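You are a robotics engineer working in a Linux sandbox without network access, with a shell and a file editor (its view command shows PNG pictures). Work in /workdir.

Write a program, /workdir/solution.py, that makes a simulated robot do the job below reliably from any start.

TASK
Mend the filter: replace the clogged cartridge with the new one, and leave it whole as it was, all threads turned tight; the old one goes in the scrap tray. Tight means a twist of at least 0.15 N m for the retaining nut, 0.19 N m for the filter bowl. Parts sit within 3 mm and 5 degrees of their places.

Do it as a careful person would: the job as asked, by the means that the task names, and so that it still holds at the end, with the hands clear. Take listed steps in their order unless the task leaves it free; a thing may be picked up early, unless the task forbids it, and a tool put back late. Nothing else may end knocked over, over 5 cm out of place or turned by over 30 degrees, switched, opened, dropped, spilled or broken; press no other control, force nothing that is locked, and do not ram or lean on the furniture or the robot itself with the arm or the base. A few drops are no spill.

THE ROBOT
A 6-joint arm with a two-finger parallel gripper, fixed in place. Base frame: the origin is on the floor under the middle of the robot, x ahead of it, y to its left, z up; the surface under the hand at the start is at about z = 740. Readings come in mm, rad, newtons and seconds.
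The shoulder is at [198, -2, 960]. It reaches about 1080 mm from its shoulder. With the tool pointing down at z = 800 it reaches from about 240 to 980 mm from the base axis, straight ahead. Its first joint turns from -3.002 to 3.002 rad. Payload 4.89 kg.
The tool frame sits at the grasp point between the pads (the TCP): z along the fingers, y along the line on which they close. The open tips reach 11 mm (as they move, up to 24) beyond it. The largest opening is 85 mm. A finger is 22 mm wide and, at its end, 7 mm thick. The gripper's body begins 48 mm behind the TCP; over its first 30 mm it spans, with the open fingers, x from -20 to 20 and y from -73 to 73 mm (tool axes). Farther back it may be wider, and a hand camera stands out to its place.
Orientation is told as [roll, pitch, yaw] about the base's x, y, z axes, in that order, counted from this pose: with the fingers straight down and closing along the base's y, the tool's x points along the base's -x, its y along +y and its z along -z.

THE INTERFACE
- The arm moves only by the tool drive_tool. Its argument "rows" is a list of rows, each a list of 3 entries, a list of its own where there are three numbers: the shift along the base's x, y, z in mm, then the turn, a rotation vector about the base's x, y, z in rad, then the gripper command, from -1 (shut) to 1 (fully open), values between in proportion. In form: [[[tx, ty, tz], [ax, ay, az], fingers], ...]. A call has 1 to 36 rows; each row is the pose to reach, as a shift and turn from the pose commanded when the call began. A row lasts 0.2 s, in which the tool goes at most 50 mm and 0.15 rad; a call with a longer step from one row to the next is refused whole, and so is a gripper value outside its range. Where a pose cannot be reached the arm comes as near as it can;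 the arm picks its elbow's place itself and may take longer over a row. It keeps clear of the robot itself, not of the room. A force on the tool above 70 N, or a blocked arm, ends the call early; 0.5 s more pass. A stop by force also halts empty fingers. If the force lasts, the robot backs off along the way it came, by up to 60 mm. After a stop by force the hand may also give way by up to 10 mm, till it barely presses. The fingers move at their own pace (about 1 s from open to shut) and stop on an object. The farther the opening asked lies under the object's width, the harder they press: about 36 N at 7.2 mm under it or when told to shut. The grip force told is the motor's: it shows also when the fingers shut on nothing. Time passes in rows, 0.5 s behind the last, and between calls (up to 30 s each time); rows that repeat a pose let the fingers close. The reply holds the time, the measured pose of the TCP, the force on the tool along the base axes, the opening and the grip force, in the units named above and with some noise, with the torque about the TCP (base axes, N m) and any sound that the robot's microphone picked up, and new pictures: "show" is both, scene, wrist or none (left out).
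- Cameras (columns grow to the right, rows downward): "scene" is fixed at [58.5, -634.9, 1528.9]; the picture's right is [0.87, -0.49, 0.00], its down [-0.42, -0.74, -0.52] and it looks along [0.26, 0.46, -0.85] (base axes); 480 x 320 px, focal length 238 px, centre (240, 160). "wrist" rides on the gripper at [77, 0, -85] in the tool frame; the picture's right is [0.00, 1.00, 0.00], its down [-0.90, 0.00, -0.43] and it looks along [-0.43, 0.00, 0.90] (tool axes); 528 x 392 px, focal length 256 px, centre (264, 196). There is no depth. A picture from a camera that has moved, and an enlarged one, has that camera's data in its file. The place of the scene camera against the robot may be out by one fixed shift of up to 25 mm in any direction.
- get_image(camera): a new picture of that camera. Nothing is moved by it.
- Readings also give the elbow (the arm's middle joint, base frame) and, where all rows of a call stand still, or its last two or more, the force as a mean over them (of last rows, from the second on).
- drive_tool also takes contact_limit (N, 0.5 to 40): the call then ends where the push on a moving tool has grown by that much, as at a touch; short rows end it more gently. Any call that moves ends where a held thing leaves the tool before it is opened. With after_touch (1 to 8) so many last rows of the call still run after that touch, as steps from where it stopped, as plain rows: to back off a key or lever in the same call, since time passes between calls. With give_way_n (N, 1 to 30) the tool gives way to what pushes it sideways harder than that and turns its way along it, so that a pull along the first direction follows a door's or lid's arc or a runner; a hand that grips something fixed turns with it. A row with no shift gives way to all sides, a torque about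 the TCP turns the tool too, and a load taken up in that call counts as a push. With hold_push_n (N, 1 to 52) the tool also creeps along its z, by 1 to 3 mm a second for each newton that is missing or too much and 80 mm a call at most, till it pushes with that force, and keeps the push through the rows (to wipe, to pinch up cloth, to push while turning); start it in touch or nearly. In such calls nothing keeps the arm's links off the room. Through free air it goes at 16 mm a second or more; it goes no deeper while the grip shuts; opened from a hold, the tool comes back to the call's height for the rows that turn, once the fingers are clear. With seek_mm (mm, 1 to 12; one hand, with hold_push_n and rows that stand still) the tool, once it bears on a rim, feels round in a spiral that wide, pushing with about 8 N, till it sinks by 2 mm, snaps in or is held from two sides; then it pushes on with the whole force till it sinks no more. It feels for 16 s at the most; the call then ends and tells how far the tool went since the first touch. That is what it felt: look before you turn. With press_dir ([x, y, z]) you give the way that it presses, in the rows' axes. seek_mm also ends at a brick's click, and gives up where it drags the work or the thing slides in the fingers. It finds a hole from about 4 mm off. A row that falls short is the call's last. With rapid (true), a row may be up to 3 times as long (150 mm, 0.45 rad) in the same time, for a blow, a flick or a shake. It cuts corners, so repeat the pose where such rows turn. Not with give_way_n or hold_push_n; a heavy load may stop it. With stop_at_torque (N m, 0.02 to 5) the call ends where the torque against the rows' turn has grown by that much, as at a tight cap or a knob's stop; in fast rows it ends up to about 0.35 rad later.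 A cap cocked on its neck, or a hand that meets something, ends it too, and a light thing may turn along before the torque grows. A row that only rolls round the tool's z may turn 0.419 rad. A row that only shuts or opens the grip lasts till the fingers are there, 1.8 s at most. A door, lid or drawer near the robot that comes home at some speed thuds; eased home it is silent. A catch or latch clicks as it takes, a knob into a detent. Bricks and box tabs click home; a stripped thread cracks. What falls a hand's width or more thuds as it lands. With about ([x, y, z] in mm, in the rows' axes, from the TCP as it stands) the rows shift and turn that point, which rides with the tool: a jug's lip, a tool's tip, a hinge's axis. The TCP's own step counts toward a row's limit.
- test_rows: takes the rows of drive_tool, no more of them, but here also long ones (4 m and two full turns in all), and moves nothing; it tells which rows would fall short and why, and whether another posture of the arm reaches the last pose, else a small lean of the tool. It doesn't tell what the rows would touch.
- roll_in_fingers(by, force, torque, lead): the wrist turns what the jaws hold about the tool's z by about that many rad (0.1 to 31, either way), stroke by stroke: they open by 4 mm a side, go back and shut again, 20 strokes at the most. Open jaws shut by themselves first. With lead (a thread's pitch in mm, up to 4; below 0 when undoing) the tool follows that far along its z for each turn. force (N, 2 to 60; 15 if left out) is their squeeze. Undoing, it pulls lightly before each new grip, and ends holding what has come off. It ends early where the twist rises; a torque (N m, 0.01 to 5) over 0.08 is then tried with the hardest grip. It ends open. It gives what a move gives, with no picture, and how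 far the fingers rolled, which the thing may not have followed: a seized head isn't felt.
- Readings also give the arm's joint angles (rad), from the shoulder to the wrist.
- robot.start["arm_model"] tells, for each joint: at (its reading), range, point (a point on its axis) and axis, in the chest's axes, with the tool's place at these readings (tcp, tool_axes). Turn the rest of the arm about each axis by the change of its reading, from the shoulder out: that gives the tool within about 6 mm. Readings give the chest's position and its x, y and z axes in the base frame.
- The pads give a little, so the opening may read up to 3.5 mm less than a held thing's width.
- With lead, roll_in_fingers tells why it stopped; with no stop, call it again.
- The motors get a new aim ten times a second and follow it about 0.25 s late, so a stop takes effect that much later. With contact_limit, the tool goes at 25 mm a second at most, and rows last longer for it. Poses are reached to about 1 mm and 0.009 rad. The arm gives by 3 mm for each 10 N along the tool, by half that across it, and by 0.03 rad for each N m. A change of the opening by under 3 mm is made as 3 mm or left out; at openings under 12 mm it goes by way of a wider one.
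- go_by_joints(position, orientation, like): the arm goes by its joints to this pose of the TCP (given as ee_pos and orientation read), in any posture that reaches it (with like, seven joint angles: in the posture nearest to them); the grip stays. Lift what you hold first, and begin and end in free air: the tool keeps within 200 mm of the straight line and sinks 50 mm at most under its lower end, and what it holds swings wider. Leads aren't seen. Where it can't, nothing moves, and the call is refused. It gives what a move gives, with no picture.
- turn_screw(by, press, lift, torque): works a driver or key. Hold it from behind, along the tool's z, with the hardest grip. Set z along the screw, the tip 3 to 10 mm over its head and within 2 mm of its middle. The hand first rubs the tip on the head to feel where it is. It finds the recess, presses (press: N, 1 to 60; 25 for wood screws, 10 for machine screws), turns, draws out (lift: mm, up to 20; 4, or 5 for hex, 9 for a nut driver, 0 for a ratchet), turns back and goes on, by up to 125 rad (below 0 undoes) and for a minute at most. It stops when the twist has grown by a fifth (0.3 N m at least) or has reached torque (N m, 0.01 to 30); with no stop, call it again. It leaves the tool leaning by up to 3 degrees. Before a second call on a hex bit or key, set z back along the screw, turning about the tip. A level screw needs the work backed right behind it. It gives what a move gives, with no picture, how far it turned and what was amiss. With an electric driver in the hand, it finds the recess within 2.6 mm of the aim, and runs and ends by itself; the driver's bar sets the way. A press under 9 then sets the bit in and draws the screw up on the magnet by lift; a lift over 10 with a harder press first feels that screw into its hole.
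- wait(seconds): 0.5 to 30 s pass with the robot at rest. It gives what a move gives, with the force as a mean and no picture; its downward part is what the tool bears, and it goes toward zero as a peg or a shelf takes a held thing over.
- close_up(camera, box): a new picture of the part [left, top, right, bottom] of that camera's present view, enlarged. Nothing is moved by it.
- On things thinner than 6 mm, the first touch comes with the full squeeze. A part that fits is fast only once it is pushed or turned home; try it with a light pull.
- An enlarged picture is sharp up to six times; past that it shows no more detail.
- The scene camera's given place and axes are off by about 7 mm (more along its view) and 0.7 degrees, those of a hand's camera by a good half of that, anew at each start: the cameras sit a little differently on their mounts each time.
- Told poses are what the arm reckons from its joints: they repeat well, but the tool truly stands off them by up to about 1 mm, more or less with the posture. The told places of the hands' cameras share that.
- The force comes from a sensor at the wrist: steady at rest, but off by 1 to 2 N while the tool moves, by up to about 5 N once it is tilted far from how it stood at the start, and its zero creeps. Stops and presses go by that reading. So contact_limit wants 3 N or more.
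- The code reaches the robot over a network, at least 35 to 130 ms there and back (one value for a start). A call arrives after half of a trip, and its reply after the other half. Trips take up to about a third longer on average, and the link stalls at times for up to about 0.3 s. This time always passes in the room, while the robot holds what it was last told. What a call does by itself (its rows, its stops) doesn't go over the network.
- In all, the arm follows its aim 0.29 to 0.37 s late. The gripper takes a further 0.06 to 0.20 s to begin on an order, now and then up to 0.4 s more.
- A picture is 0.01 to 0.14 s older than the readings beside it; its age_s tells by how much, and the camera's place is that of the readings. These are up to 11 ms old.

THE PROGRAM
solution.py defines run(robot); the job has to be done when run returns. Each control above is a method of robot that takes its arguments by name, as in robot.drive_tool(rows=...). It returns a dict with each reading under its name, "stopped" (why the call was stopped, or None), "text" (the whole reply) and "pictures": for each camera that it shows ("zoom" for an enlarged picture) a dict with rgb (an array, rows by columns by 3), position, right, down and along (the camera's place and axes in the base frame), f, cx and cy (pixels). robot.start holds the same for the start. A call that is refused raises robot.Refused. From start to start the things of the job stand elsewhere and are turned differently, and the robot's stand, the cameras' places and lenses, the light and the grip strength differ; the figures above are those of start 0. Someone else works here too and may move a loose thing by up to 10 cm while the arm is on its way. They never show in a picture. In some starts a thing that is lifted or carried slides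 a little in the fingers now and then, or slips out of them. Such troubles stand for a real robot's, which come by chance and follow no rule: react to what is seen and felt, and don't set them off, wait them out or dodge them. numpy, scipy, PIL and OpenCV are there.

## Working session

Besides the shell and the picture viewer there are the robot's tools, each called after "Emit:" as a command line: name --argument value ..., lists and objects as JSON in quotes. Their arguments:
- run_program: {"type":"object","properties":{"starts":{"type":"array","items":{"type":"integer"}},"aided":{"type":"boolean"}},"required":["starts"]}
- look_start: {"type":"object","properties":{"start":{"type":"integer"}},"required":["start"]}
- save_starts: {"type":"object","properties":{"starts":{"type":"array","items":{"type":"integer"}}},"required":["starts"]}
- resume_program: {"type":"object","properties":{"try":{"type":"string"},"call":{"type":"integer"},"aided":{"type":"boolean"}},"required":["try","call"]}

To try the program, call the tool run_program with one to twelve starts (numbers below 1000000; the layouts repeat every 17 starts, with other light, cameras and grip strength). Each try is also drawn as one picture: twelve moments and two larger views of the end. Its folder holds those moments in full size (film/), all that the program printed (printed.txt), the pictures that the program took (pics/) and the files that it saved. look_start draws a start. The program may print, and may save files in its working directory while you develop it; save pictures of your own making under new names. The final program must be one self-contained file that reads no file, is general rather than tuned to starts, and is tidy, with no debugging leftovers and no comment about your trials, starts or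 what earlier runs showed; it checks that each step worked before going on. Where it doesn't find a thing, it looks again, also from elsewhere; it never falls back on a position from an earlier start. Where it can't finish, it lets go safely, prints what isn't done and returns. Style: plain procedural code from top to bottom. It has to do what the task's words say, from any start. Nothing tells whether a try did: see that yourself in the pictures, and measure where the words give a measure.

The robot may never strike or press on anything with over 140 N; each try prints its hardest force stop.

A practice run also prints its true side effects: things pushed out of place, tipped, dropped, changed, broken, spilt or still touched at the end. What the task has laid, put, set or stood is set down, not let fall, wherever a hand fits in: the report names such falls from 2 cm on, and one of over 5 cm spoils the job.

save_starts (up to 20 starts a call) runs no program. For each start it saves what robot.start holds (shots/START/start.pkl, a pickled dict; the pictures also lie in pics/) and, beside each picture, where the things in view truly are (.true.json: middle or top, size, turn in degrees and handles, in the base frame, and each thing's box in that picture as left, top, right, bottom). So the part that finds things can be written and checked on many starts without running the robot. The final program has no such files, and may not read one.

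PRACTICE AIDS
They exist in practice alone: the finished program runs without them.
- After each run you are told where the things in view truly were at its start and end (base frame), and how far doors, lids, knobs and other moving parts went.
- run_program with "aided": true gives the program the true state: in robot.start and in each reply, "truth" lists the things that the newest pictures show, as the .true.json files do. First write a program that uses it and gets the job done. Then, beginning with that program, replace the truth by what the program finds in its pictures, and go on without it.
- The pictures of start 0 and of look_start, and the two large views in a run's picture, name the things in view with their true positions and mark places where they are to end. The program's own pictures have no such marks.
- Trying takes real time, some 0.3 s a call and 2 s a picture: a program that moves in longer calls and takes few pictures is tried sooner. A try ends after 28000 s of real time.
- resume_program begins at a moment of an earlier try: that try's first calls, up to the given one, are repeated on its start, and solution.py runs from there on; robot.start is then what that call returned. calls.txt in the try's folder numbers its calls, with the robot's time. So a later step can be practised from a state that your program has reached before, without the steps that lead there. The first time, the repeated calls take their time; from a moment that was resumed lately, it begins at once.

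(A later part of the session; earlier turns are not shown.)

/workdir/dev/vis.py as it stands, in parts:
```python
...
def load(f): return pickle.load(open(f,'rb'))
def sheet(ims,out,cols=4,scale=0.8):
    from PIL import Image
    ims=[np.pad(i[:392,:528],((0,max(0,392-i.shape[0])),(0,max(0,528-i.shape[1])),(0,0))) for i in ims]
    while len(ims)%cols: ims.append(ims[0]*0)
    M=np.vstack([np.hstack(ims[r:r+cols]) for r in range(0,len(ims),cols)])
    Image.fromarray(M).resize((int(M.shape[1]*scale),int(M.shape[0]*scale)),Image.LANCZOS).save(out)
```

View /tmp/m.png

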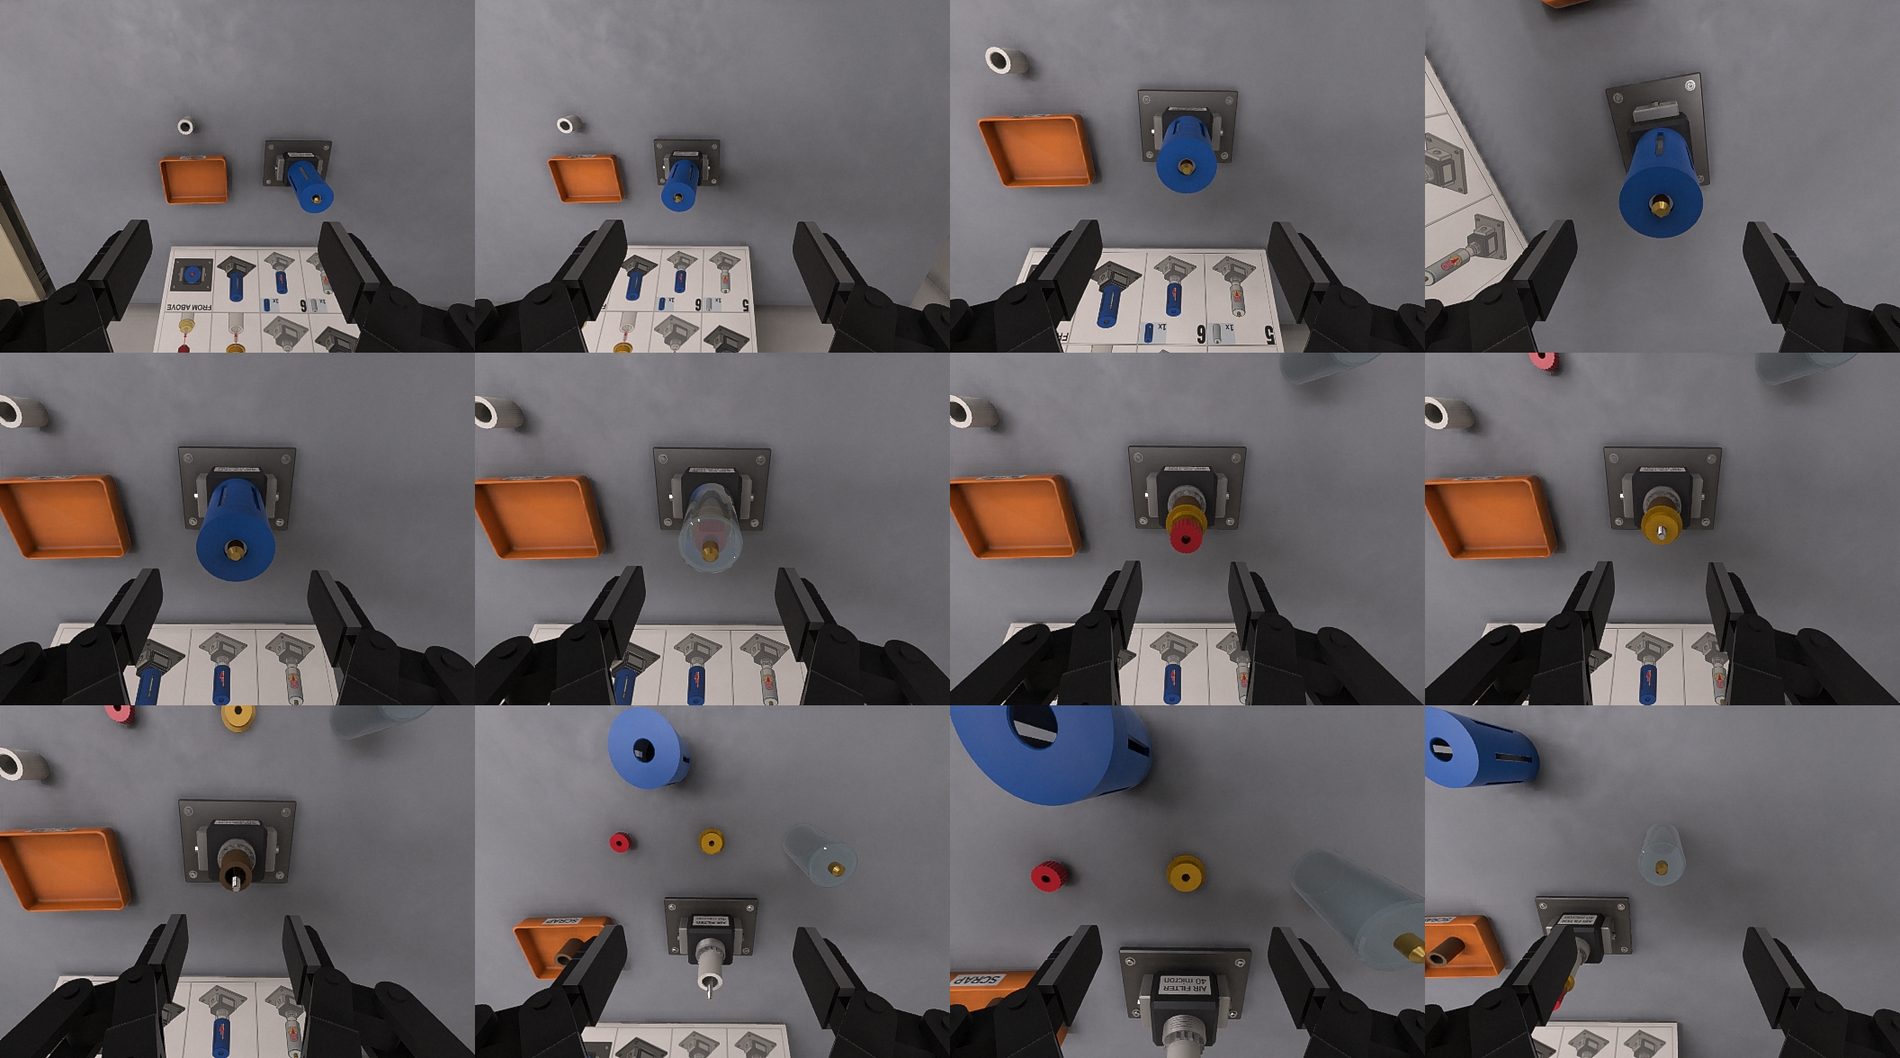

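```bash
cd /workdir/dev; python3 - <<'E'
from vis import *
ims=[]
for p in ['bowl_guard','filter_bowl','retaining_nut','baffle','clogged_cartridge','r_cartridge']:
  for n in ['_h0','_h1_z']:
    d=load(f'../runs/010_start1/{p}{n}.pkl'); ims.append(d['pic']['rgb']); print(p,n,d['r']['ee_pos'],d['r']['orientation'],d['r']['grip_width'],d['pic']['f'])
sheet(ims,'/tmp/m.png',4,0.9)
print(d['r'].keys(), d['r']['text'])
print({k:v for k,v in d['pic'].items() if k!='rgb'})
E
```

```text
bowl_guard _h0 [469.7, -700.4, 865.6] [-0.005, 0.0, -1.571] 51.3 255.7
bowl_guard _h1_z [470.3, -700.0, 975.0] [-0.005, 0.0, -1.571] 51.3 589.6
filter_bowl _h0 [470.3, -702.1, 874.3] [0.005, 0.012, -1.218] 65.5 255.7
filter_bowl _h1_z [470.4, -702.5, 972.7] [0.002, 0.004, -1.568] 43.5 589.6
retaining_nut _h0 [469.4, -700.2, 890.6] [0.005, -0.005, 1.377] 22.0 255.7
retaining_nut _h1_z [469.0, -699.8, 925.9] [0.0, 0.004, -1.568] 22.0 589.6
baffle _h0 [469.5, -699.5, 869.9] [-0.002, -0.005, -1.576] 24.9 255.7
baffle _h1_z [469.3, -699.4, 928.5] [-0.002, -0.005, -1.574] 24.9 589.6
clogged_cartridge _h0 [469.8, -699.9, 845.5] [0.002, 0.002, -1.568] 26.7 255.7
clogged_cartridge _h1_z [469.8, -699.9, 938.0] [0.002, 0.002, -1.568] 26.7 589.6
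r_cartridge _h0 [257.0, -618.8, 778.1] [0.002, 0.002, -1.568] 26.4 255.7
r_cartridge _h1_z [469.8, -699.8, 938.1] [0.002, 0.002, -1.568] 26.4 589.6
dict_keys(['stopped', 'text', 'time', 'ee_pos', 'orientation', 'force', 'mean force', 'ft_torque', 'grip_width', 'grasp_force', 'joint angles', 'elbow', "joints allow a turn about the tool's z of", 'chest position', 'chest axes', 'truth']) time: 456.3
ee_pos: [469.8, -699.8, 938.1]
orientation: [0.002, 0.002, -1.568]
force: [0.6, 0.1, 0.1]
mean force: [1.13, -0.01, 0.4]
ft_torque: [0.0, 0.09, -0.02]
grip_width: 26.4
grasp_force: 26.6
joint angles: [-1.208, 0.831, 0.0, 0.911, 1.74, 1.567, 0.36]
elbow: [178.0, -290.9, 1247.0]
joints allow a turn about the tool's z of: [2.618, -3.316]
chest position: [-0.0, -0.2, 960.1]
chest axes: [[1.0, 0.0, 0.0], [0.0, 1.0, 0.0], [0.0, 0.0, 1.0]]
{'position': array([ 469.8, -622.9, 1022.5]), 'right': array([1.    , 0.0018, 0.0022]), 'down': array([ 7.000e-04, -9.031e-01,  4.294e-01]), 'along': array([ 0.0027, -0.4294, -0.9031]), 'f': 589.6, 'cx': 264.0, 'cy': 13.8, 'age_s': 0.029}
```

View /tmp/m.png

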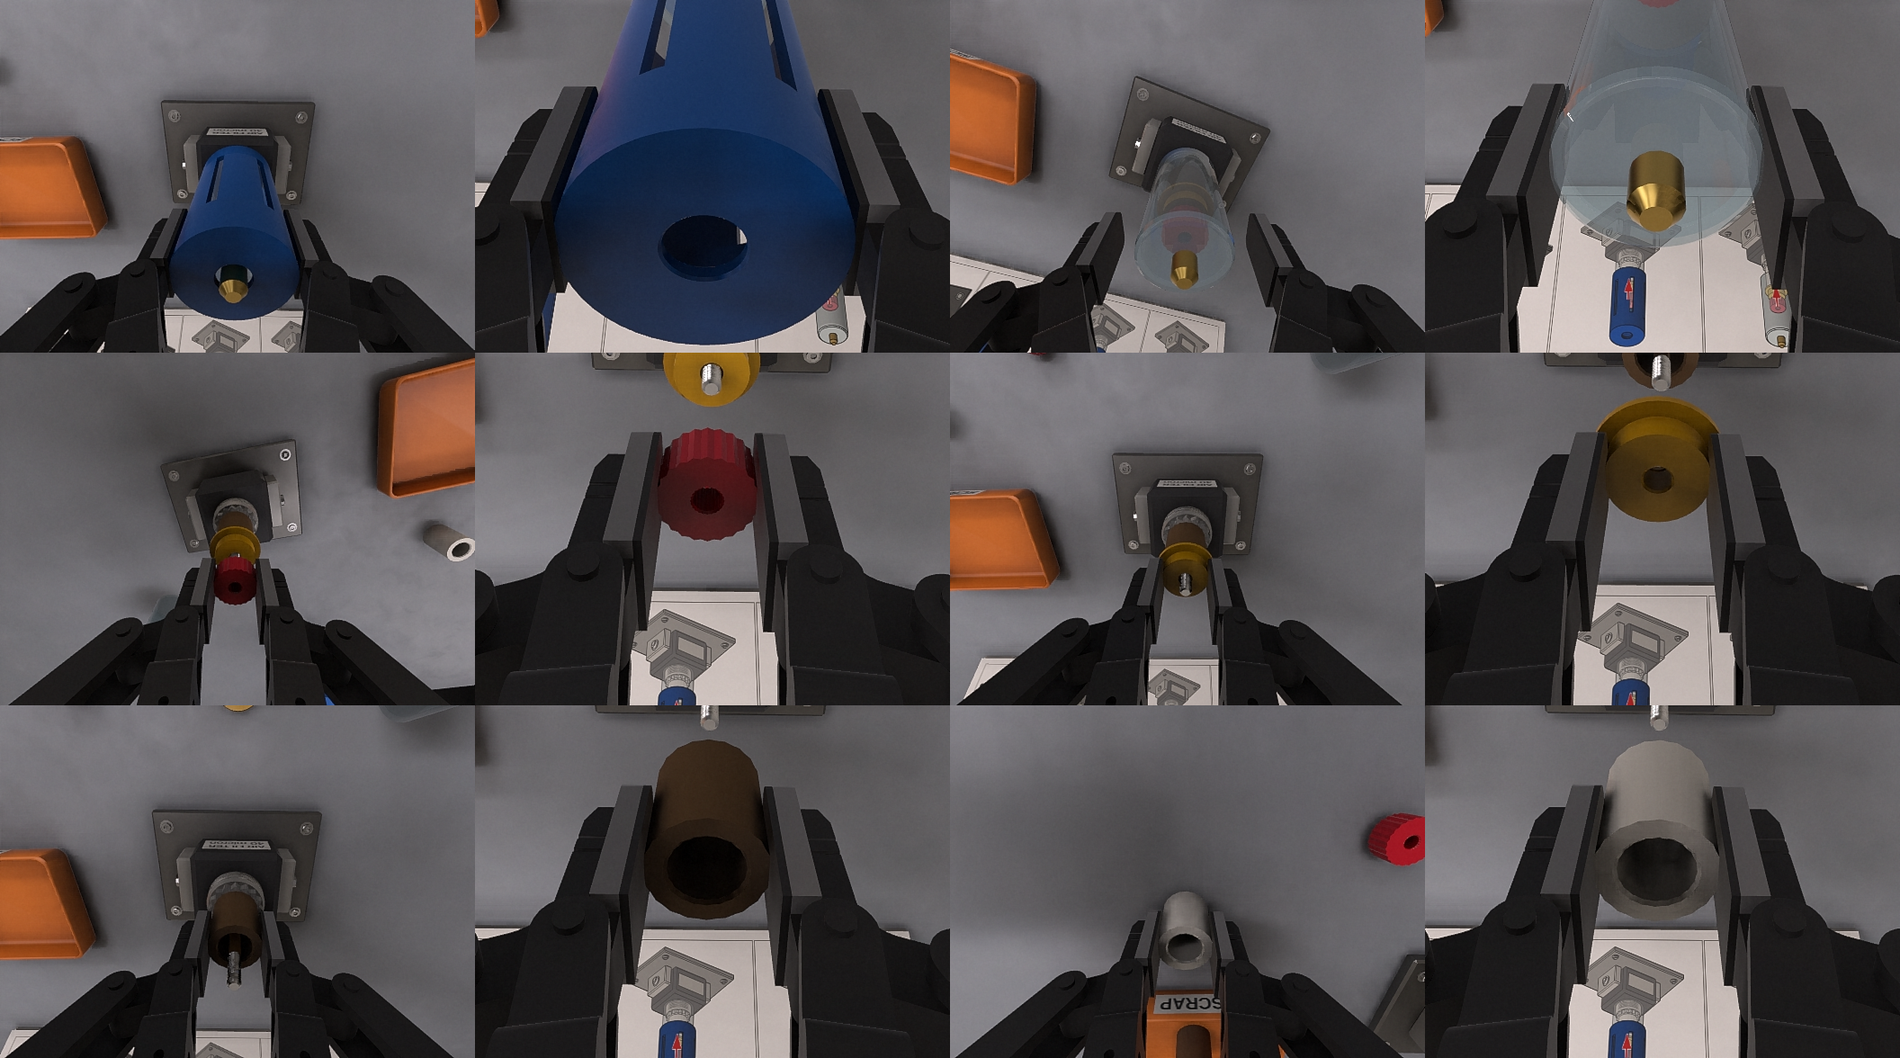

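```bash
cd /workdir/runs; ls 011_start1 012_start1 013_start10 | tr '\n' ' '; echo; cut -c1-260 011_start1/printed.txt | head -60; echo; cut -c1-260 012_start1/printed.txt | head -60; cut -c1-220 012_start1/log.txt | head -70
```

```text
011_start1: calls.txt film film.png log.txt printed.txt solution.py  012_start1: calls.txt film film.png log.txt pics printed.txt solution.py  013_start10: calls.txt film film.png log.txt pics printed.txt solution.py 
-0.1 -0.101 0.0 0.5 | -0.2 -0.204 -0.01 0.8 | -0.3 -0.302 -0.01 -0.1 | -0.4 -0.396 -0.03 0.9 | -0.5 -0.498 -0.01 0.4 | -0.6 -0.599 0.0 0.0 | -0.7 -0.7 -0.01 0.1 | -0.8 -0.801 -0.03 0.5 | -0.9 -0.897 -0.03 0.5 | -1.0 -1.0 -0.02 0.0 | -1.1 -1.101 -0.02 0.4 | -1.
grasp_force: 26.4
joint angles: [-1.206, 0.871, 0.0, 0.991, 1.859, 1.573, 1.99]
elbow: [182.0, -301.1, 1234.1]
joints allow a turn about the tool's z of: [1.047, -5.061]
chest position: [-0.0, -0.3, 960.1]
chest axes: [[1.0, 0.0, -0.0001], [0.0, 1.0, 0.0001], [0.0001, -0.0001, 1.0]]

[101.0]
0.06 turned 0.192 -0.01 stopped in row 8: the torque grew by the amount asked; the commanded pose is now the measured one [90.0] ["joints allow a turn about the tool's z of", 'stopped in row 8']
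0.1 turned 0.304 -0.08 stopped in row 11: the torque grew by the amount asked; the commanded pose is now the measured one [73.0] ["joints allow a turn about the tool's z of", 'stopped in row 11']
0.15 turned 0.08 -0.11 stopped in row 4: the torque grew by the amount asked; the commanded pose is now the measured one [69.0] ["joints allow a turn about the tool's z of", 'stopped in row 4']
0.2 turned 0.304 -0.14 stopped in row 11: the torque grew by the amount asked; the commanded pose is now the measured one [58.0] ["joints allow a turn about the tool's z of", 'stopped in row 11']
0.25 turned 0.038 -0.2 stopped in row 3: the torque grew by the amount asked; the commanded pose is now the measured one [56.0] ["joints allow a turn about the tool's z of", 'stopped in row 3']
0.3 turned 0.574 -0.12 stopped in row 21: the torque grew by the amount asked; the commanded pose is now the measured one [47.0] ["joints allow a turn about the tool's z of", 'stopped in row 21']
0.4 turned 0.17 -0.2 stopped in row 8: the torque grew by the amount asked; the commanded pose is now the measured one [41.0] ["joints allow a turn about the tool's z of", 'stopped in row 8']
0.6 turned 1.06 0.14 None [37.0] ["joints allow a turn about the tool's z of"]
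1.0 turned 1.08 0.14 None [35.0] ["joints allow a turn about the tool's z of"]
873]
elbow: [182.0, -302.0, 1234.0]
joints allow a turn about the tool's z of: [2.094, -3.84]
chest position: [-0.1, -0.2, 960.1]
chest axes: [[1.0, 0.0, 0.0001], [0.0, 1.0, 0.0], [-0.0001, 0.0, 1.0]]
 t 648.7 p [469.8, -699.5, 879.9] o [0.004, -0.004, -2.557] F [0.1, 0.2, 0.5] T [-0.03, 0.01, -0.02] w 34.5 gf 0.0 stop  []
 t 651.7 p [469.9, -699.5, 879.3] o [0.0, -0.004, -1.281] F [0.3, 0.2, 0.7] T [-0.02, 0.05, -0.01] w 34.5 gf 0.2 stop  []
 t 654.6 p [469.8, -699.5, 879.1] o [0.0, 0.0, -0.002] F [0.9, 0.4, 0.8] T [-0.06, 0.12, -0.01] w 34.5 gf 0.1 stop  []
grip t 656.1 p [469.7, -699.8, 879.2] o [0.0, 0.0, -0.002] F [0.7, -1.0, 0.6] T [-0.03, 0.09, -0.01] w 22.9 gf 27.2 stop  []
 t 658.7 p [469.8, -699.7, 879.0] o [0.0, 0.002, -1.003] F [0.8, 0.1, 1.0] T [0.0, 0.11, -0.01] w 22.9 gf 26.5 stop  []
 t 662.1 p [469.8, -699.7, 878.9] o [0.0, 0.002, -2.002] F [0.6, 0.6, -1.0] T [-0.11, 0.07, -0.05] w 22.9 gf 26.5 stop  []
 t 664.5 p [469.9, -700.0, 879.5] o [0.0, 0.002, -2.002] F [0.7, 0.3, 0.5] T [-0.05, 0.08, -0.04] w 34.8 gf 0.1 stop  []
 t 667.1 p [469.8, -700.0, 878.8] o [0.002, 0.002, -1.0] F [0.4, 0.1, 0.7] T [-0.01, 0.04, -0.04] w 34.8 gf 0.0 stop  []
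 t 668.6 p [469.9, -699.9, 879.0] o [0.004, 0.002, -1.0] F [0.4, 0.0, 0.6] T [-0.06, 0.11, -0.02] w 22.9 gf 26.6 stop  []
 t 673.3 p [469.8, -700.0, 878.9] o [0.004, 0.002, -1.192] F [0.6, 0.3, 0.5] T [-0.04, 0.09, -0.03] w 34.8 gf 0.0 stop  []
 t 674.8 p [469.8, -700.0, 879.0] o [0.004, 0.002, -1.002] F [1.0, 0.3, 0.2] T [-0.06, 0.13, -0.04] w 34.8 gf 0.1 stop  []
 t 676.4 p [469.9, -699.9, 879.0] o [0.004, 0.002, -1.002] F [1.2, 0.2, 0.4] T [-0.03, 0.13, -0.04] w 22.9 gf 27.3 stop  []
 t 682.8 p [469.7, -700.0, 879.0] o [0.003, 0.002, -1.297] F [1.0, 0.1, 0.6] T [-0.03, 0.14, -0.01] w 34.8 gf 0.1 stop  []
 t 684.3 p [469.7, -700.0, 879.1] o [0.003, 0.002, -0.993] F [0.8, 0.3, 0.2] T [-0.06, 0.11, -0.04] w 34.8 gf 0.0 stop  []
 t 685.8 p [469.8, -699.9, 879.1] o [0.003, 0.002, -0.993] F [1.0, -0.1, 0.0] T [-0.07, 0.11, -0.05] w 22.3 gf 26.5 stop  []
 t 689.4 p [469.8, -699.9, 879.1] o [0.002, 0.002, -1.077] F [0.6, 0.2, 0.4] T [-0.03, 0.08, -0.01] w 35.7 gf 0.1 stop  []
 t 690.5 p [469.8, -699.9, 879.1] o [0.002, 0.002, -0.997] F [0.5, -0.2, 0.3] T [0.01, 0.08, -0.02] w 35.7 gf 0.0 stop  []
 t 692.0 p [469.8, -699.9, 879.2] o [0.002, 0.002, -0.998] F [0.6, 0.1, 0.7] T [0.02, 0.09, -0.03] w 22.9 gf 26.7 stop  []
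 t 698.4 p [469.8, -699.9, 879.1] o [0.0, 0.0, -1.293] F [0.4, 0.5, 0.4] T [-0.09, 0.05, -0.03] w 35.7 gf 0.1 stop  []
 t 700.0 p [469.8, -699.9, 879.1] o [0.002, 0.0, -0.995] F [0.2, 0.0, 0.1] T [-0.02, 0.03, -0.03] w 35.7 gf 0.0 stop  []
 t 701.7 p [469.8, -699.8, 879.2] o [0.002, 0.0, -0.995] F [0.0, 0.5, 0.2] T [0.02, -0.16, -0.04] w 22.9 gf 27.1 stop  []
 t 704.4 p [469.8, -699.8, 879.1] o [0.002, 0.0, -1.028] F [0.9, 0.2, 0.3] T [-0.06, 0.12, -0.02] w 34.8 gf 0.0 stop  []
 t 705.5 p [469.8, -699.9, 879.1] o [0.002, 0.0, -0.993] F [0.6, -0.3, 0.5] T [0.03, 0.08, -0.04] w 34.8 gf 0.1 stop  []
 t 707.0 p [469.9, -699.8, 879.2] o [0.0, 0.002, -0.993] F [0.6, -0.7, 0.4] T [-0.05, 0.28, -0.04] w 22.9 gf 27.0 stop  []
 t 714.7 p [469.8, -699.9, 879.1] o [0.0, 0.002, -1.573] F [0.6, -0.3, 0.6] T [0.02, 0.1, -0.01] w 35.7 gf 0.0 stop  []
 t 716.7 p [469.8, -699.9, 879.1] o [0.0, 0.0, -0.997] F [0.4, -0.1, 0.3] T [0.0, 0.06, -0.02] w 35.7 gf 0.0 stop  []
 t 718.2 p [469.9, -699.9, 879.1] o [0.0, 0.0, -0.998] F [1.5, 0.4, 0.1] T [-0.06, 0.07, 0.01] w 22.3 gf 26.7 stop  []
 t 723.2 p [469.9, -700.0, 879.1] o [0.002, 0.0, -1.157] F [0.9, -0.1, 0.5] T [0.01, 0.14, -0.01] w 35.7 gf 0.1 stop  []
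 t 724.5 p [469.9, -700.0, 879.1] o [0.002, 0.0, -0.986] F [0.8, 0.3, 0.0] T [-0.05, 0.12, -0.04] w 35.7 gf 0.1 stop  []
 t 726.0 p [469.9, -699.9, 879.1] o [0.002, 0.0, -0.988] F [0.5, -0.7, -0.2] T [0.09, 0.02, -0.08] w 22.9 gf 27.1 stop  []
 t 738.4 p [469.6, -700.1, 878.7] o [-0.002, 0.0, -2.07] F [0.7, 0.2, -0.3] T [-0.06, 0.11, 0.0] w 34.8 gf 0.0 stop  []
 t 741.0 p [470.2, -700.1, 878.6] o [0.002, 0.0, -1.007] F [0.8, 0.1, 0.4] T [-0.04, 0.11, -0.01] w 34.8 gf 0.0 stop  []
 t 742.7 p [470.0, -700.2, 878.6] o [0.002, 0.0, -1.009] F [0.8, -0.9, 0.4] T [-0.17, 0.31, -0.03] w 22.9 gf 26.4 stop  []
```

```bash
cd /workdir/runs; cut -c1-300 010_start1/printed.txt | tail -40; tail -5 010_start1/calls.txt | cut -c1-300; grep -n roll_in 010_start1/calls.txt | cut -c1-250 | head -40
```

```text
   TRUTH r_filter_bowl_far filter bowl [580.0, -569.0, 790.0] rel [  -0.4    0.4 -150.4] yaw 60.0 tilt 0
 t 680.1 p [580.0, -568.7, 882.9] o [-0.002, -0.002, -1.571] F [0.7, 0.3, 0.4] T [-0.05, 0.07, -0.03] w 85.3 gf 0.0 stop None
   TRUTH r_filter_bowl_near filter bowl [580.0, -569.0, 790.0] rel [  0.   -0.3 -92.9] yaw 60.0 tilt 0
 t 682.2 p [580.1, -568.7, 883.0] o [-0.002, -0.002, -1.571] F [0.7, 0.4, 0.4] T [-0.06, 0.07, -0.03] w 69.3 gf 0.0 stop None
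 t 683.8 p [580.2, -569.1, 812.9] o [-0.002, -0.002, -1.571] F [0.9, 0.1, 0.9] T [0.01, 0.13, -0.03] w 69.3 gf 0.1 stop None
grip t 686.2 p [580.2, -569.1, 813.1] o [-0.002, -0.002, -1.571] F [0.7, 0.3, 0.9] T [-0.01, 0.12, -0.03] w 43.5 gf 26.5 stop None
   TRUTH r_filter_bowl_h0 filter bowl [580.0, -569.0, 790.0] rel [ -0.2   0.1 -23.1] yaw 60.0 tilt 0
lift t 688.3 p [580.2, -568.9, 973.2] o [-0.002, -0.002, -1.571] F [0.3, 0.4, -0.5] T [-0.05, 0.04, -0.04] w 43.5 gf 26.3 stop None
carry t 690.5 p [470.1, -699.6, 972.8] o [-0.002, -0.002, -1.571] F [0.6, 0.4, -0.4] T [-0.07, 0.11, -0.02] w 43.5 gf 26.7 stop None
   TRUTH r_filter_bowl_h1 filter bowl [470.0, -700.0, 950.0] rel [ -0.1  -0.4 -22.8] yaw 60.0 tilt 0
down t 695.2 p [470.2, -700.3, 887.9] o [-0.002, -0.002, -1.571] F [0.8, 0.1, 0.5] T [0.0, 0.11, -0.03] w 43.5 gf 26.6 stop None
down t 698.3 p [469.6, -699.8, 868.3] o [-0.002, -0.002, -1.571] F [0.1, 0.4, 0.9] T [-0.01, 0.04, -0.01] w 43.5 gf 26.5 stop stopped in row 12: the force on the tool changed by as much as was asked; the commanded pose now lies on the row's line, as far along as the tool got
   TRUTH r_filter_bowl_h2 filter bowl [470.0, -700.0, 845.0] rel [  0.4  -0.2 -23.3] yaw 60.0 tilt 0
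 t 700.1 p [469.6, -699.8, 868.3] o [-0.002, -0.002, -1.571] F [0.1, 0.3, 0.4] T [-0.07, 0.02, -0.01] w 56.8 gf 0.1 stop None
 t 703.5 p [470.4, -700.0, 868.2] o [0.0, 0.003, 0.002] F [0.3, -0.3, 0.4] T [0.02, 0.04, -0.01] w 56.8 gf 0.0 stop None
roll t 769.7 p [469.8, -699.9, 864.6] o [-0.005, 0.012, -2.171] F [0.2, 0.4, 0.1] T [-0.07, 0.02, -0.03] w 64.4 gf 0.0 stop the twist at the wrist rose to the torque asked for
15.411 7
 t 770.9 p [469.8, -699.9, 864.6] o [-0.005, 0.012, -2.171] F [0.7, 0.7, -0.1] T [-0.1, 0.08, -0.03] w 64.4 gf 0.1 stop None
 t 772.2 p [469.9, -699.5, 930.5] o [-0.005, 0.012, -2.171] F [1.1, -0.2, 0.0] T [0.02, 0.17, -0.04] w 64.4 gf 0.0 stop None
 t 774.1 p [469.7, -699.3, 930.3] o [0.0, 0.0, -1.567] F [0.9, -0.7, 0.2] T [0.1, 0.13, -0.03] w 64.4 gf 0.1 stop None
   TRUTH r_filter_bowl_done filter bowl [470.0, -700.0, 840.0] rel [  0.3  -0.7 -90.3] yaw -114.0 tilt 0
 t 776.4 p [420.4, -479.4, 940.4] o [0.0, 0.0, -1.569] F [0.8, -0.3, 0.2] T [0.05, 0.11, -0.03] w 85.3 gf 0.1 stop None
   TRUTH r_bowl_guard_far bowl guard [420.0, -480.0, 786.0] rel [  -0.4   -0.6 -154.4] yaw 180.0 tilt 0
 t 778.0 p [420.4, -479.5, 885.2] o [0.0, 0.0, -1.569] F [0.7, -0.2, 0.7] T [0.01, 0.12, -0.03] w 85.3 gf 0.1 stop None
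   TRUTH r_bowl_guard_near bowl guard [420.0, -480.0, 786.0] rel [ -0.4  -0.5 -99.2] yaw 180.0 tilt 0
 t 779.8 p [420.4, -479.4, 885.3] o [0.0, 0.0, -1.569] F [0.6, -0.1, 0.7] T [-0.02, 0.1, -0.02] w 76.3 gf 0.3 stop None
 t 781.4 p [420.4, -479.6, 814.9] o [0.0, 0.0, -1.569] F [0.4, 0.6, 0.5] T [-0.09, 0.06, -0.03] w 76.3 gf 0.0 stop None
grip t 783.8 p [420.3, -479.6, 815.1] o [-0.002, 0.0, -1.569] F [0.3, 0.2, 0.8] T [-0.04, 0.04, -0.03] w 51.3 gf 26.3 stop None
   TRUTH r_bowl_guard_h0 bowl guard [421.0, -480.0, 786.0] rel [  0.7  -0.4 -29.1] yaw 180.0 tilt 0
lift t 786.0 p [420.7, -479.6, 975.8] o [0.0, 0.0, -1.569] F [0.3, 0.3, -0.7] T [-0.06, 0.04, -0.04] w 51.3 gf 26.7 stop None
carry t 788.3 p [470.3, -699.0, 975.1] o [0.0, 0.0, -1.569] F [0.8, 0.1, -0.2] T [0.0, 0.09, -0.04] w 51.3 gf 26.5 stop None
   TRUTH r_bowl_guard_h1 bowl guard [471.0, -700.0, 946.0] rel [  0.7  -1.  -29.1] yaw 180.0 tilt 0
down t 793.0 p [470.1, -700.0, 890.5] o [0.0, 0.0, -1.569] F [-0.2, 0.3, 0.4] T [-0.06, -0.01, -0.02] w 51.3 gf 26.3 stop None
down t 796.6 p [470.0, -699.8, 866.4] o [0.0, 0.0, -1.569] F [0.7, -0.4, 0.6] T [0.0, 0.08, -0.04] w 51.3 gf 26.8 stop stopped in row 15: the force on the tool changed by as much as was asked; the commanded pose now lies on the row's line, as far along as the tool got
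   TRUTH r_bowl_guard_h2 bowl guard [470.0, -700.0, 837.0] rel [  0.   -0.2 -29.4] yaw 180.0 tilt 0
 t 798.5 p [470.0, -699.8, 866.4] o [0.0, 0.0, -1.569] F [0.5, -0.2, 0.5] T [0.01, 0.07, -0.04] w 73.7 gf 0.1 stop None
 t 799.8 p [470.1, -699.9, 930.0] o [0.0, 0.0, -1.569] F [0.0, -0.1, 0.0] T [-0.01, -0.01, -0.02] w 73.7 gf 0.1 stop None
 t 801.0 p [470.1, -700.0, 929.8] o [0.0, 0.0, -1.569] F [-0.2, 0.0, 0.1] T [-0.01, -0.03, -0.04] w 73.7 gf 0.1 stop None
   TRUTH r_bowl_guard_done bowl guard [470.0, -700.0, 837.0] rel [ -0.1   0.  -92.8] yaw 180.0 tilt 0
 t 802.5 p [470.1, -700.2, 999.4] o [0.0, 0.0, -1.569] F [0.8, -0.2, 0.3] T [0.03, 0.12, -0.04] w 73.7 gf 0.1 stop None
257 798.5 s drive_tool
258 799.8 s drive_tool
259 801.0 s drive_tool
260 801.1 s get_image
261 802.5 s drive_tool
59:59 137.2 s roll_in_fingers
60:60 183.4 s roll_in_fingers
81:81 274.3 s roll_in_fingers
82:82 337.4 s roll_in_fingers
83:83 383.9 s roll_in_fingers
205:205 582.6 s roll_in_fingers
206:206 645.8 s roll_in_fingers
207:207 670.6 s roll_in_fingers
233:233 769.7 s roll_in_fingers
```

```bash
cd /workdir/runs; for s in 1 2 5; do echo == $s; grep -A1 -E "^roll|TRUTH r_(retaining_nut|filter_bowl|bowl_guard)_(done|h2)" 010_start$s/printed.txt | grep -v "^--" | grep -v "^ t" | cut -c1-250; done; sed -n '/def run/,$p' 010_start1/solution.py | head -120
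```

```text
== 1
roll t 137.2 p [469.8, -699.0, 871.6] o [0.007, -0.012, 1.389] F [0.2, 0.2, 0.6] T [-0.06, 0.05, 0.0] w 65.2 gf 0.1 stop None
-17.104 6
roll t 183.4 p [470.3, -702.1, 874.3] o [0.005, 0.012, -1.218] F [0.4, 0.0, 0.1] T [-0.04, 0.07, 0.01] w 65.5 gf 0.0 stop it turns too hard, or the strokes slip, at about 0.77 N m
-3.142 4
roll t 274.3 p [469.7, -700.1, 881.0] o [-0.007, -0.005, 1.384] F [0.2, 0.1, 0.3] T [-0.02, 0.03, -0.01] w 34.5 gf 0.1 stop None
-17.104 6
roll t 337.4 p [469.7, -700.3, 883.4] o [0.003, -0.009, 1.382] F [0.9, 0.0, 0.0] T [-0.02, 0.12, -0.02] w 34.5 gf 0.1 stop None
-12.566 5
roll t 383.9 p [469.4, -700.2, 890.6] o [0.005, -0.005, 1.377] F [1.3, -0.1, -0.8] T [-0.02, 0.19, -0.02] w 22.0 gf 26.2 stop it has come off its thread and is still held
-9.425 4
   TRUTH r_retaining_nut_h2 retaining nut [470.0, -700.0, 866.0] rel [  0.3  -0.1 -18.1] yaw 76.0 tilt 0
roll t 582.6 p [469.8, -699.8, 882.8] o [0.005, -0.014, 2.448] F [1.1, 0.3, 0.4] T [-0.04, 0.15, -0.03] w 34.5 gf 0.1 stop None
19.548 7
roll t 645.8 p [469.7, -699.7, 881.6] o [0.005, -0.013, 2.447] F [0.7, 0.5, 0.2] T [-0.07, 0.1, -0.02] w 34.5 gf 0.1 stop None
15.708 6
roll t 670.6 p [470.0, -699.8, 881.7] o [-0.007, -0.009, -2.698] F [0.5, 0.5, 0.4] T [-0.06, 0.08, -0.01] w 34.5 gf 0.2 stop the twist at the wrist rose to the torque asked for
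2.217 3
   TRUTH r_retaining_nut_done retaining nut [470.0, -700.0, 860.0] rel [  0.   -0.5 -70.4] yaw 43.0 tilt 0
   TRUTH r_filter_bowl_h2 filter bowl [470.0, -700.0, 845.0] rel [  0.4  -0.2 -23.3] yaw 60.0 tilt 0
roll t 769.7 p [469.8, -699.9, 864.6] o [-0.005, 0.012, -2.171] F [0.2, 0.4, 0.1] T [-0.07, 0.02, -0.03] w 64.4 gf 0.0 stop the twist at the wrist rose to the torque asked for
15.411 7
   TRUTH r_filter_bowl_done filter bowl [470.0, -700.0, 840.0] rel [  0.3  -0.7 -90.3] yaw -114.0 tilt 0
   TRUTH r_bowl_guard_h2 bowl guard [470.0, -700.0, 837.0] rel [  0.   -0.2 -29.4] yaw 180.0 tilt 0
   TRUTH r_bowl_guard_done bowl guard [470.0, -700.0, 837.0] rel [ -0.1   0.  -92.8] yaw 180.0 tilt 0
== 2
roll t 134.1 p [470.5, -699.4, 875.8] o [0.003, 0.011, 1.391] F [-1.4, 0.2, -0.1] T [-0.05, -0.2, -0.02] w 43.9 gf 30.5 stop it has come off its thread and is still held
-17.104 6
roll t 231.2 p [470.0, -700.2, 882.1] o [-0.005, -0.009, 1.386] F [-0.8, 1.2, 0.3] T [-0.15, -0.11, -0.01] w 34.8 gf 0.1 stop None
-17.104 6
roll t 295.4 p [470.2, -700.1, 884.9] o [0.007, -0.005, 1.382] F [-0.5, -0.2, 1.0] T [0.03, -0.07, -0.03] w 34.8 gf 0.0 stop None
-12.566 5
roll t 342.4 p [470.1, -700.4, 891.1] o [0.002, -0.002, 1.384] F [0.5, 0.3, 0.6] T [-0.04, 0.09, -0.03] w 22.8 gf 30.8 stop it has come off its thread and is still held
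-9.425 4
   TRUTH r_retaining_nut_h2 retaining nut [470.0, -700.0, 866.0] rel [ -0.1   0.3 -18.1] yaw 88.0 tilt 0
roll t 540.2 p [470.2, -700.2, 883.1] o [0.01, 0.005, 2.456] F [-0.1, 1.5, 0.5] T [-0.2, -0.02, 0.02] w 34.8 gf 0.1 stop None
19.548 7
roll t 602.6 p [469.9, -699.9, 881.5] o [-0.003, 0.005, 2.458] F [-0.1, 1.4, 0.2] T [-0.19, 0.0, -0.01] w 34.8 gf 0.1 stop None
15.708 6
roll t 628.6 p [470.1, -700.0, 881.4] o [-0.002, 0.008, -3.11] F [-0.1, 1.4, 0.9] T [-0.18, -0.04, -0.02] w 34.8 gf 0.2 stop it turns too hard, or the strokes slip, at about 0.29 N m
2.443 3
   TRUTH r_retaining_nut_done retaining nut [470.0, -700.0, 860.0] rel [ -0.2   0.5 -69.7] yaw 58.0 tilt 0
   TRUTH r_filter_bowl_h2 filter bowl [470.0, -700.0, 845.0] rel [ -0.2  -0.4 -23.6] yaw -97.0 tilt 0
roll t 729.4 p [469.8, -700.1, 864.5] o [0.002, 0.004, -2.299] F [-0.5, 0.6, 0.6] T [-0.08, -0.09, 0.0] w 64.7 gf 0.0 stop the twist at the wrist rose to the torque asked for
15.411 7
   TRUTH r_filter_bowl_done filter bowl [470.0, -700.0, 840.0] rel [  0.3   0.2 -90.4] yaw 90.0 tilt 0
== 5
roll t 135.4 p [600.5, 469.8, 875.9] o [0.014, 0.003, 3.138] F [-0.6, 0.4, -1.5] T [-0.07, -0.08, -0.02] w 43.9 gf 28.3 stop it has come off its thread and is still held
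-17.279 6
roll t 232.6 p [600.3, 469.4, 883.4] o [-0.01, 0.0, 3.139] F [-0.6, 0.0, -0.4] T [0.0, -0.1, -0.01] w 34.8 gf 0.1 stop None
-17.279 6
roll t 295.7 p [600.6, 469.7, 885.3] o [0.0, -0.005, 3.138] F [-0.2, -0.3, 0.4] T [0.03, -0.04, -0.01] w 34.8 gf 0.1 stop None
-12.566 5
roll t 342.9 p [599.9, 469.7, 891.9] o [0.004, 0.003, 3.131] F [0.2, 0.5, -0.6] T [-0.1, 0.03, 0.0] w 22.8 gf 28.7 stop it has come off its thread and is still held
-9.425 4
def run(robot):
    try: job(robot)
    except Lost: pass
def job(robot):
    init(robot)
    for t in robot.start['truth']:
        if 'centre' in t: K[t['name']]=t
    X,Y=K['bowl guard']['centre'][:2]; F=np.array([X,Y])
    yaw=0 if Y>0 else -np.pi/2
    fw=np.array([np.cos(yaw),np.sin(yaw)]); lf=np.array([-fw[1],fw[0]])
    move(robot,S['p']*[1,1,0]+[0,0,1100])
    move(robot,[*(F-fw*100-lf*120),1100],toolR(yaw)); truth(robot,None,'survey0')
    move(robot,[*(F-fw*100+lf*50),1100],toolR(yaw)); truth(robot,None,'survey1')
    print('LAYOUT',{k:(v['centre'],v['yaw']) for k,v in K.items()})
    for i,(dy,z,a,b) in enumerate([(0,980,0,0),(0,920,0,0),(1.4,920,0,0),(0,930,-40,50),(-1.4,920,0,0),(0,930,-40,-50)]):
        move(robot,[*(F+fw*a+lf*b),z],toolR(yaw+dy),hold=2)
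        truth(robot,None,f'cal{i}'); zoom_at(robot,f'cal{i}_z',[X,Y,870],70)
    move(robot,[X,Y,930],toolR(yaw),g=G(30),hold=2)
    move(robot,[X,Y,895],step=2,contact_limit=4,tag='touch')
    move(robot,[X,Y,930],g=1)
    spots=[]
    obst=[(np.array(K[n]['centre'][:2]),r) for n,r in (('cartridge',90),('scrap tray',150)) if n in K]
    c=[F-fw*a+lf*b for a in range(130,260,10) for b in range(-200,201,10)]
    c.sort(key=lambda p:np.linalg.norm(p-F))
    for p in c:
        if np.linalg.norm(p)>480 and all(np.linalg.norm(p-o)>r for o,r in obst) and len(spots)<4:
            spots.append(p); obst.append((p,100))
    park=dict(zip(['baffle','retaining nut','filter bowl','bowl guard'],spots))
    park['clogged cartridge']=None
    print('PARK',park)
    for name in ['bowl guard','filter bowl','retaining nut','baffle','clogged cartridge']:
        h,w=GR[name]; z=SEAT[name]+h; tag=name.replace(' ','_')
        move(robot,[X,Y,930],toolR(yaw),g=G(w+25),hold=2); truth(robot,name,tag+'_on'); zoom_at(robot,tag+'_on_z',[X,Y,850],60)
        move(robot,[X,Y,z],hold=2)
        if name in('filter bowl','retaining nut'):
            move(robot,R=toolR(yaw-np.pi/2))
            for i in range(3):
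                r=robot.roll_in_fingers(by=-31,force=30,torque=1.0,lead=-3 if w>30 else -1); brief(r,'roll'); print(r['fingers rolled'],r['strokes']); sync(r)
                if r['stopped']: break
            S['g']=-1
        else: move(robot,g=-1,tag='grip')
        hand(robot,name,tag+'_h0')
        chk(robot,move(robot,S['p']*[1,1,0]+[0,0,900+h],step=10,tag='lift'),name)
        chk(robot,move(robot,R=toolR(yaw)),name)
        hand(robot,name,tag+'_h1')
        p=park[name]; z0=740
        if p is None: p=K['scrap tray']['centre'][:2]; z0=744
        chk(robot,move(robot,[*p,900+h],tag='carry'),name)
        chk(robot,move(robot,[*p,z0+h+15],tag='lower'),name)
        hand(robot,name,tag+'_h2')
        move(robot,[*p,z0+h-10],step=2,contact_limit=4,tag='down')
        move(robot,g=G(w+22))
        move(robot,[*p,930]); truth(robot,name,tag+'_parked')
    park['cartridge']=K['cartridge']['centre'][:2]
    for name in ['cartridge','baffle','retaining nut','filter bowl','bowl guard']:
        h,w=GR[name]; z=SEAT[name]+h; tag='r_'+name.replace(' ','_')
        move(robot,[*park[name],940],toolR(yaw),g=1); truth(robot,name,tag+'_far')
        p=K[name]['centre'][:2]
        move(robot,[*p,740+h+70],hold=2); truth(robot,name,tag+'_near'); zoom_at(robot,tag+'_near_z',K[name]['centre'],60)
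        p=K[name]['centre'][:2]
        move(robot,[*p,740+h+70],g=G(w+25))
        move(robot,[*p,740+h],hold=2)
        chk(robot,move(robot,g=-1,tag='grip'),name)
        hand(robot,name,tag+'_h0')
        chk(robot,move(robot,[*p,900+h],tag='lift'),name)
        chk(robot,move(robot,[X,Y,900+h],hold=2,tag='carry'),name)
        hand(robot,name,tag+'_h1')
        move(robot,[X,Y,z+25],step=5,contact_limit=4,tag='down')
        move(robot,[X,Y,z-4],step=2,contact_limit=5,tag='down')
        hand(robot,name,tag+'_h2')
        if name in('filter bowl','retaining nut'):
            move(robot,g=G(w+12)); move(robot,R=toolR(yaw+np.pi/2))
            for i in range(3):
                r=robot.roll_in_fingers(by=31,force=20,torque=0.3,lead=3 if w>30 else 1); brief(r,'roll'); print(r['fingers rolled'],r['strokes']); sync(r)
                if r['stopped']: break
        move(robot,g=G(w+22))
        move(robot,[X,Y,930]); move(robot,R=toolR(yaw)); truth(robot,name,tag+'_done')
    move(robot,[X,Y,1000])
```

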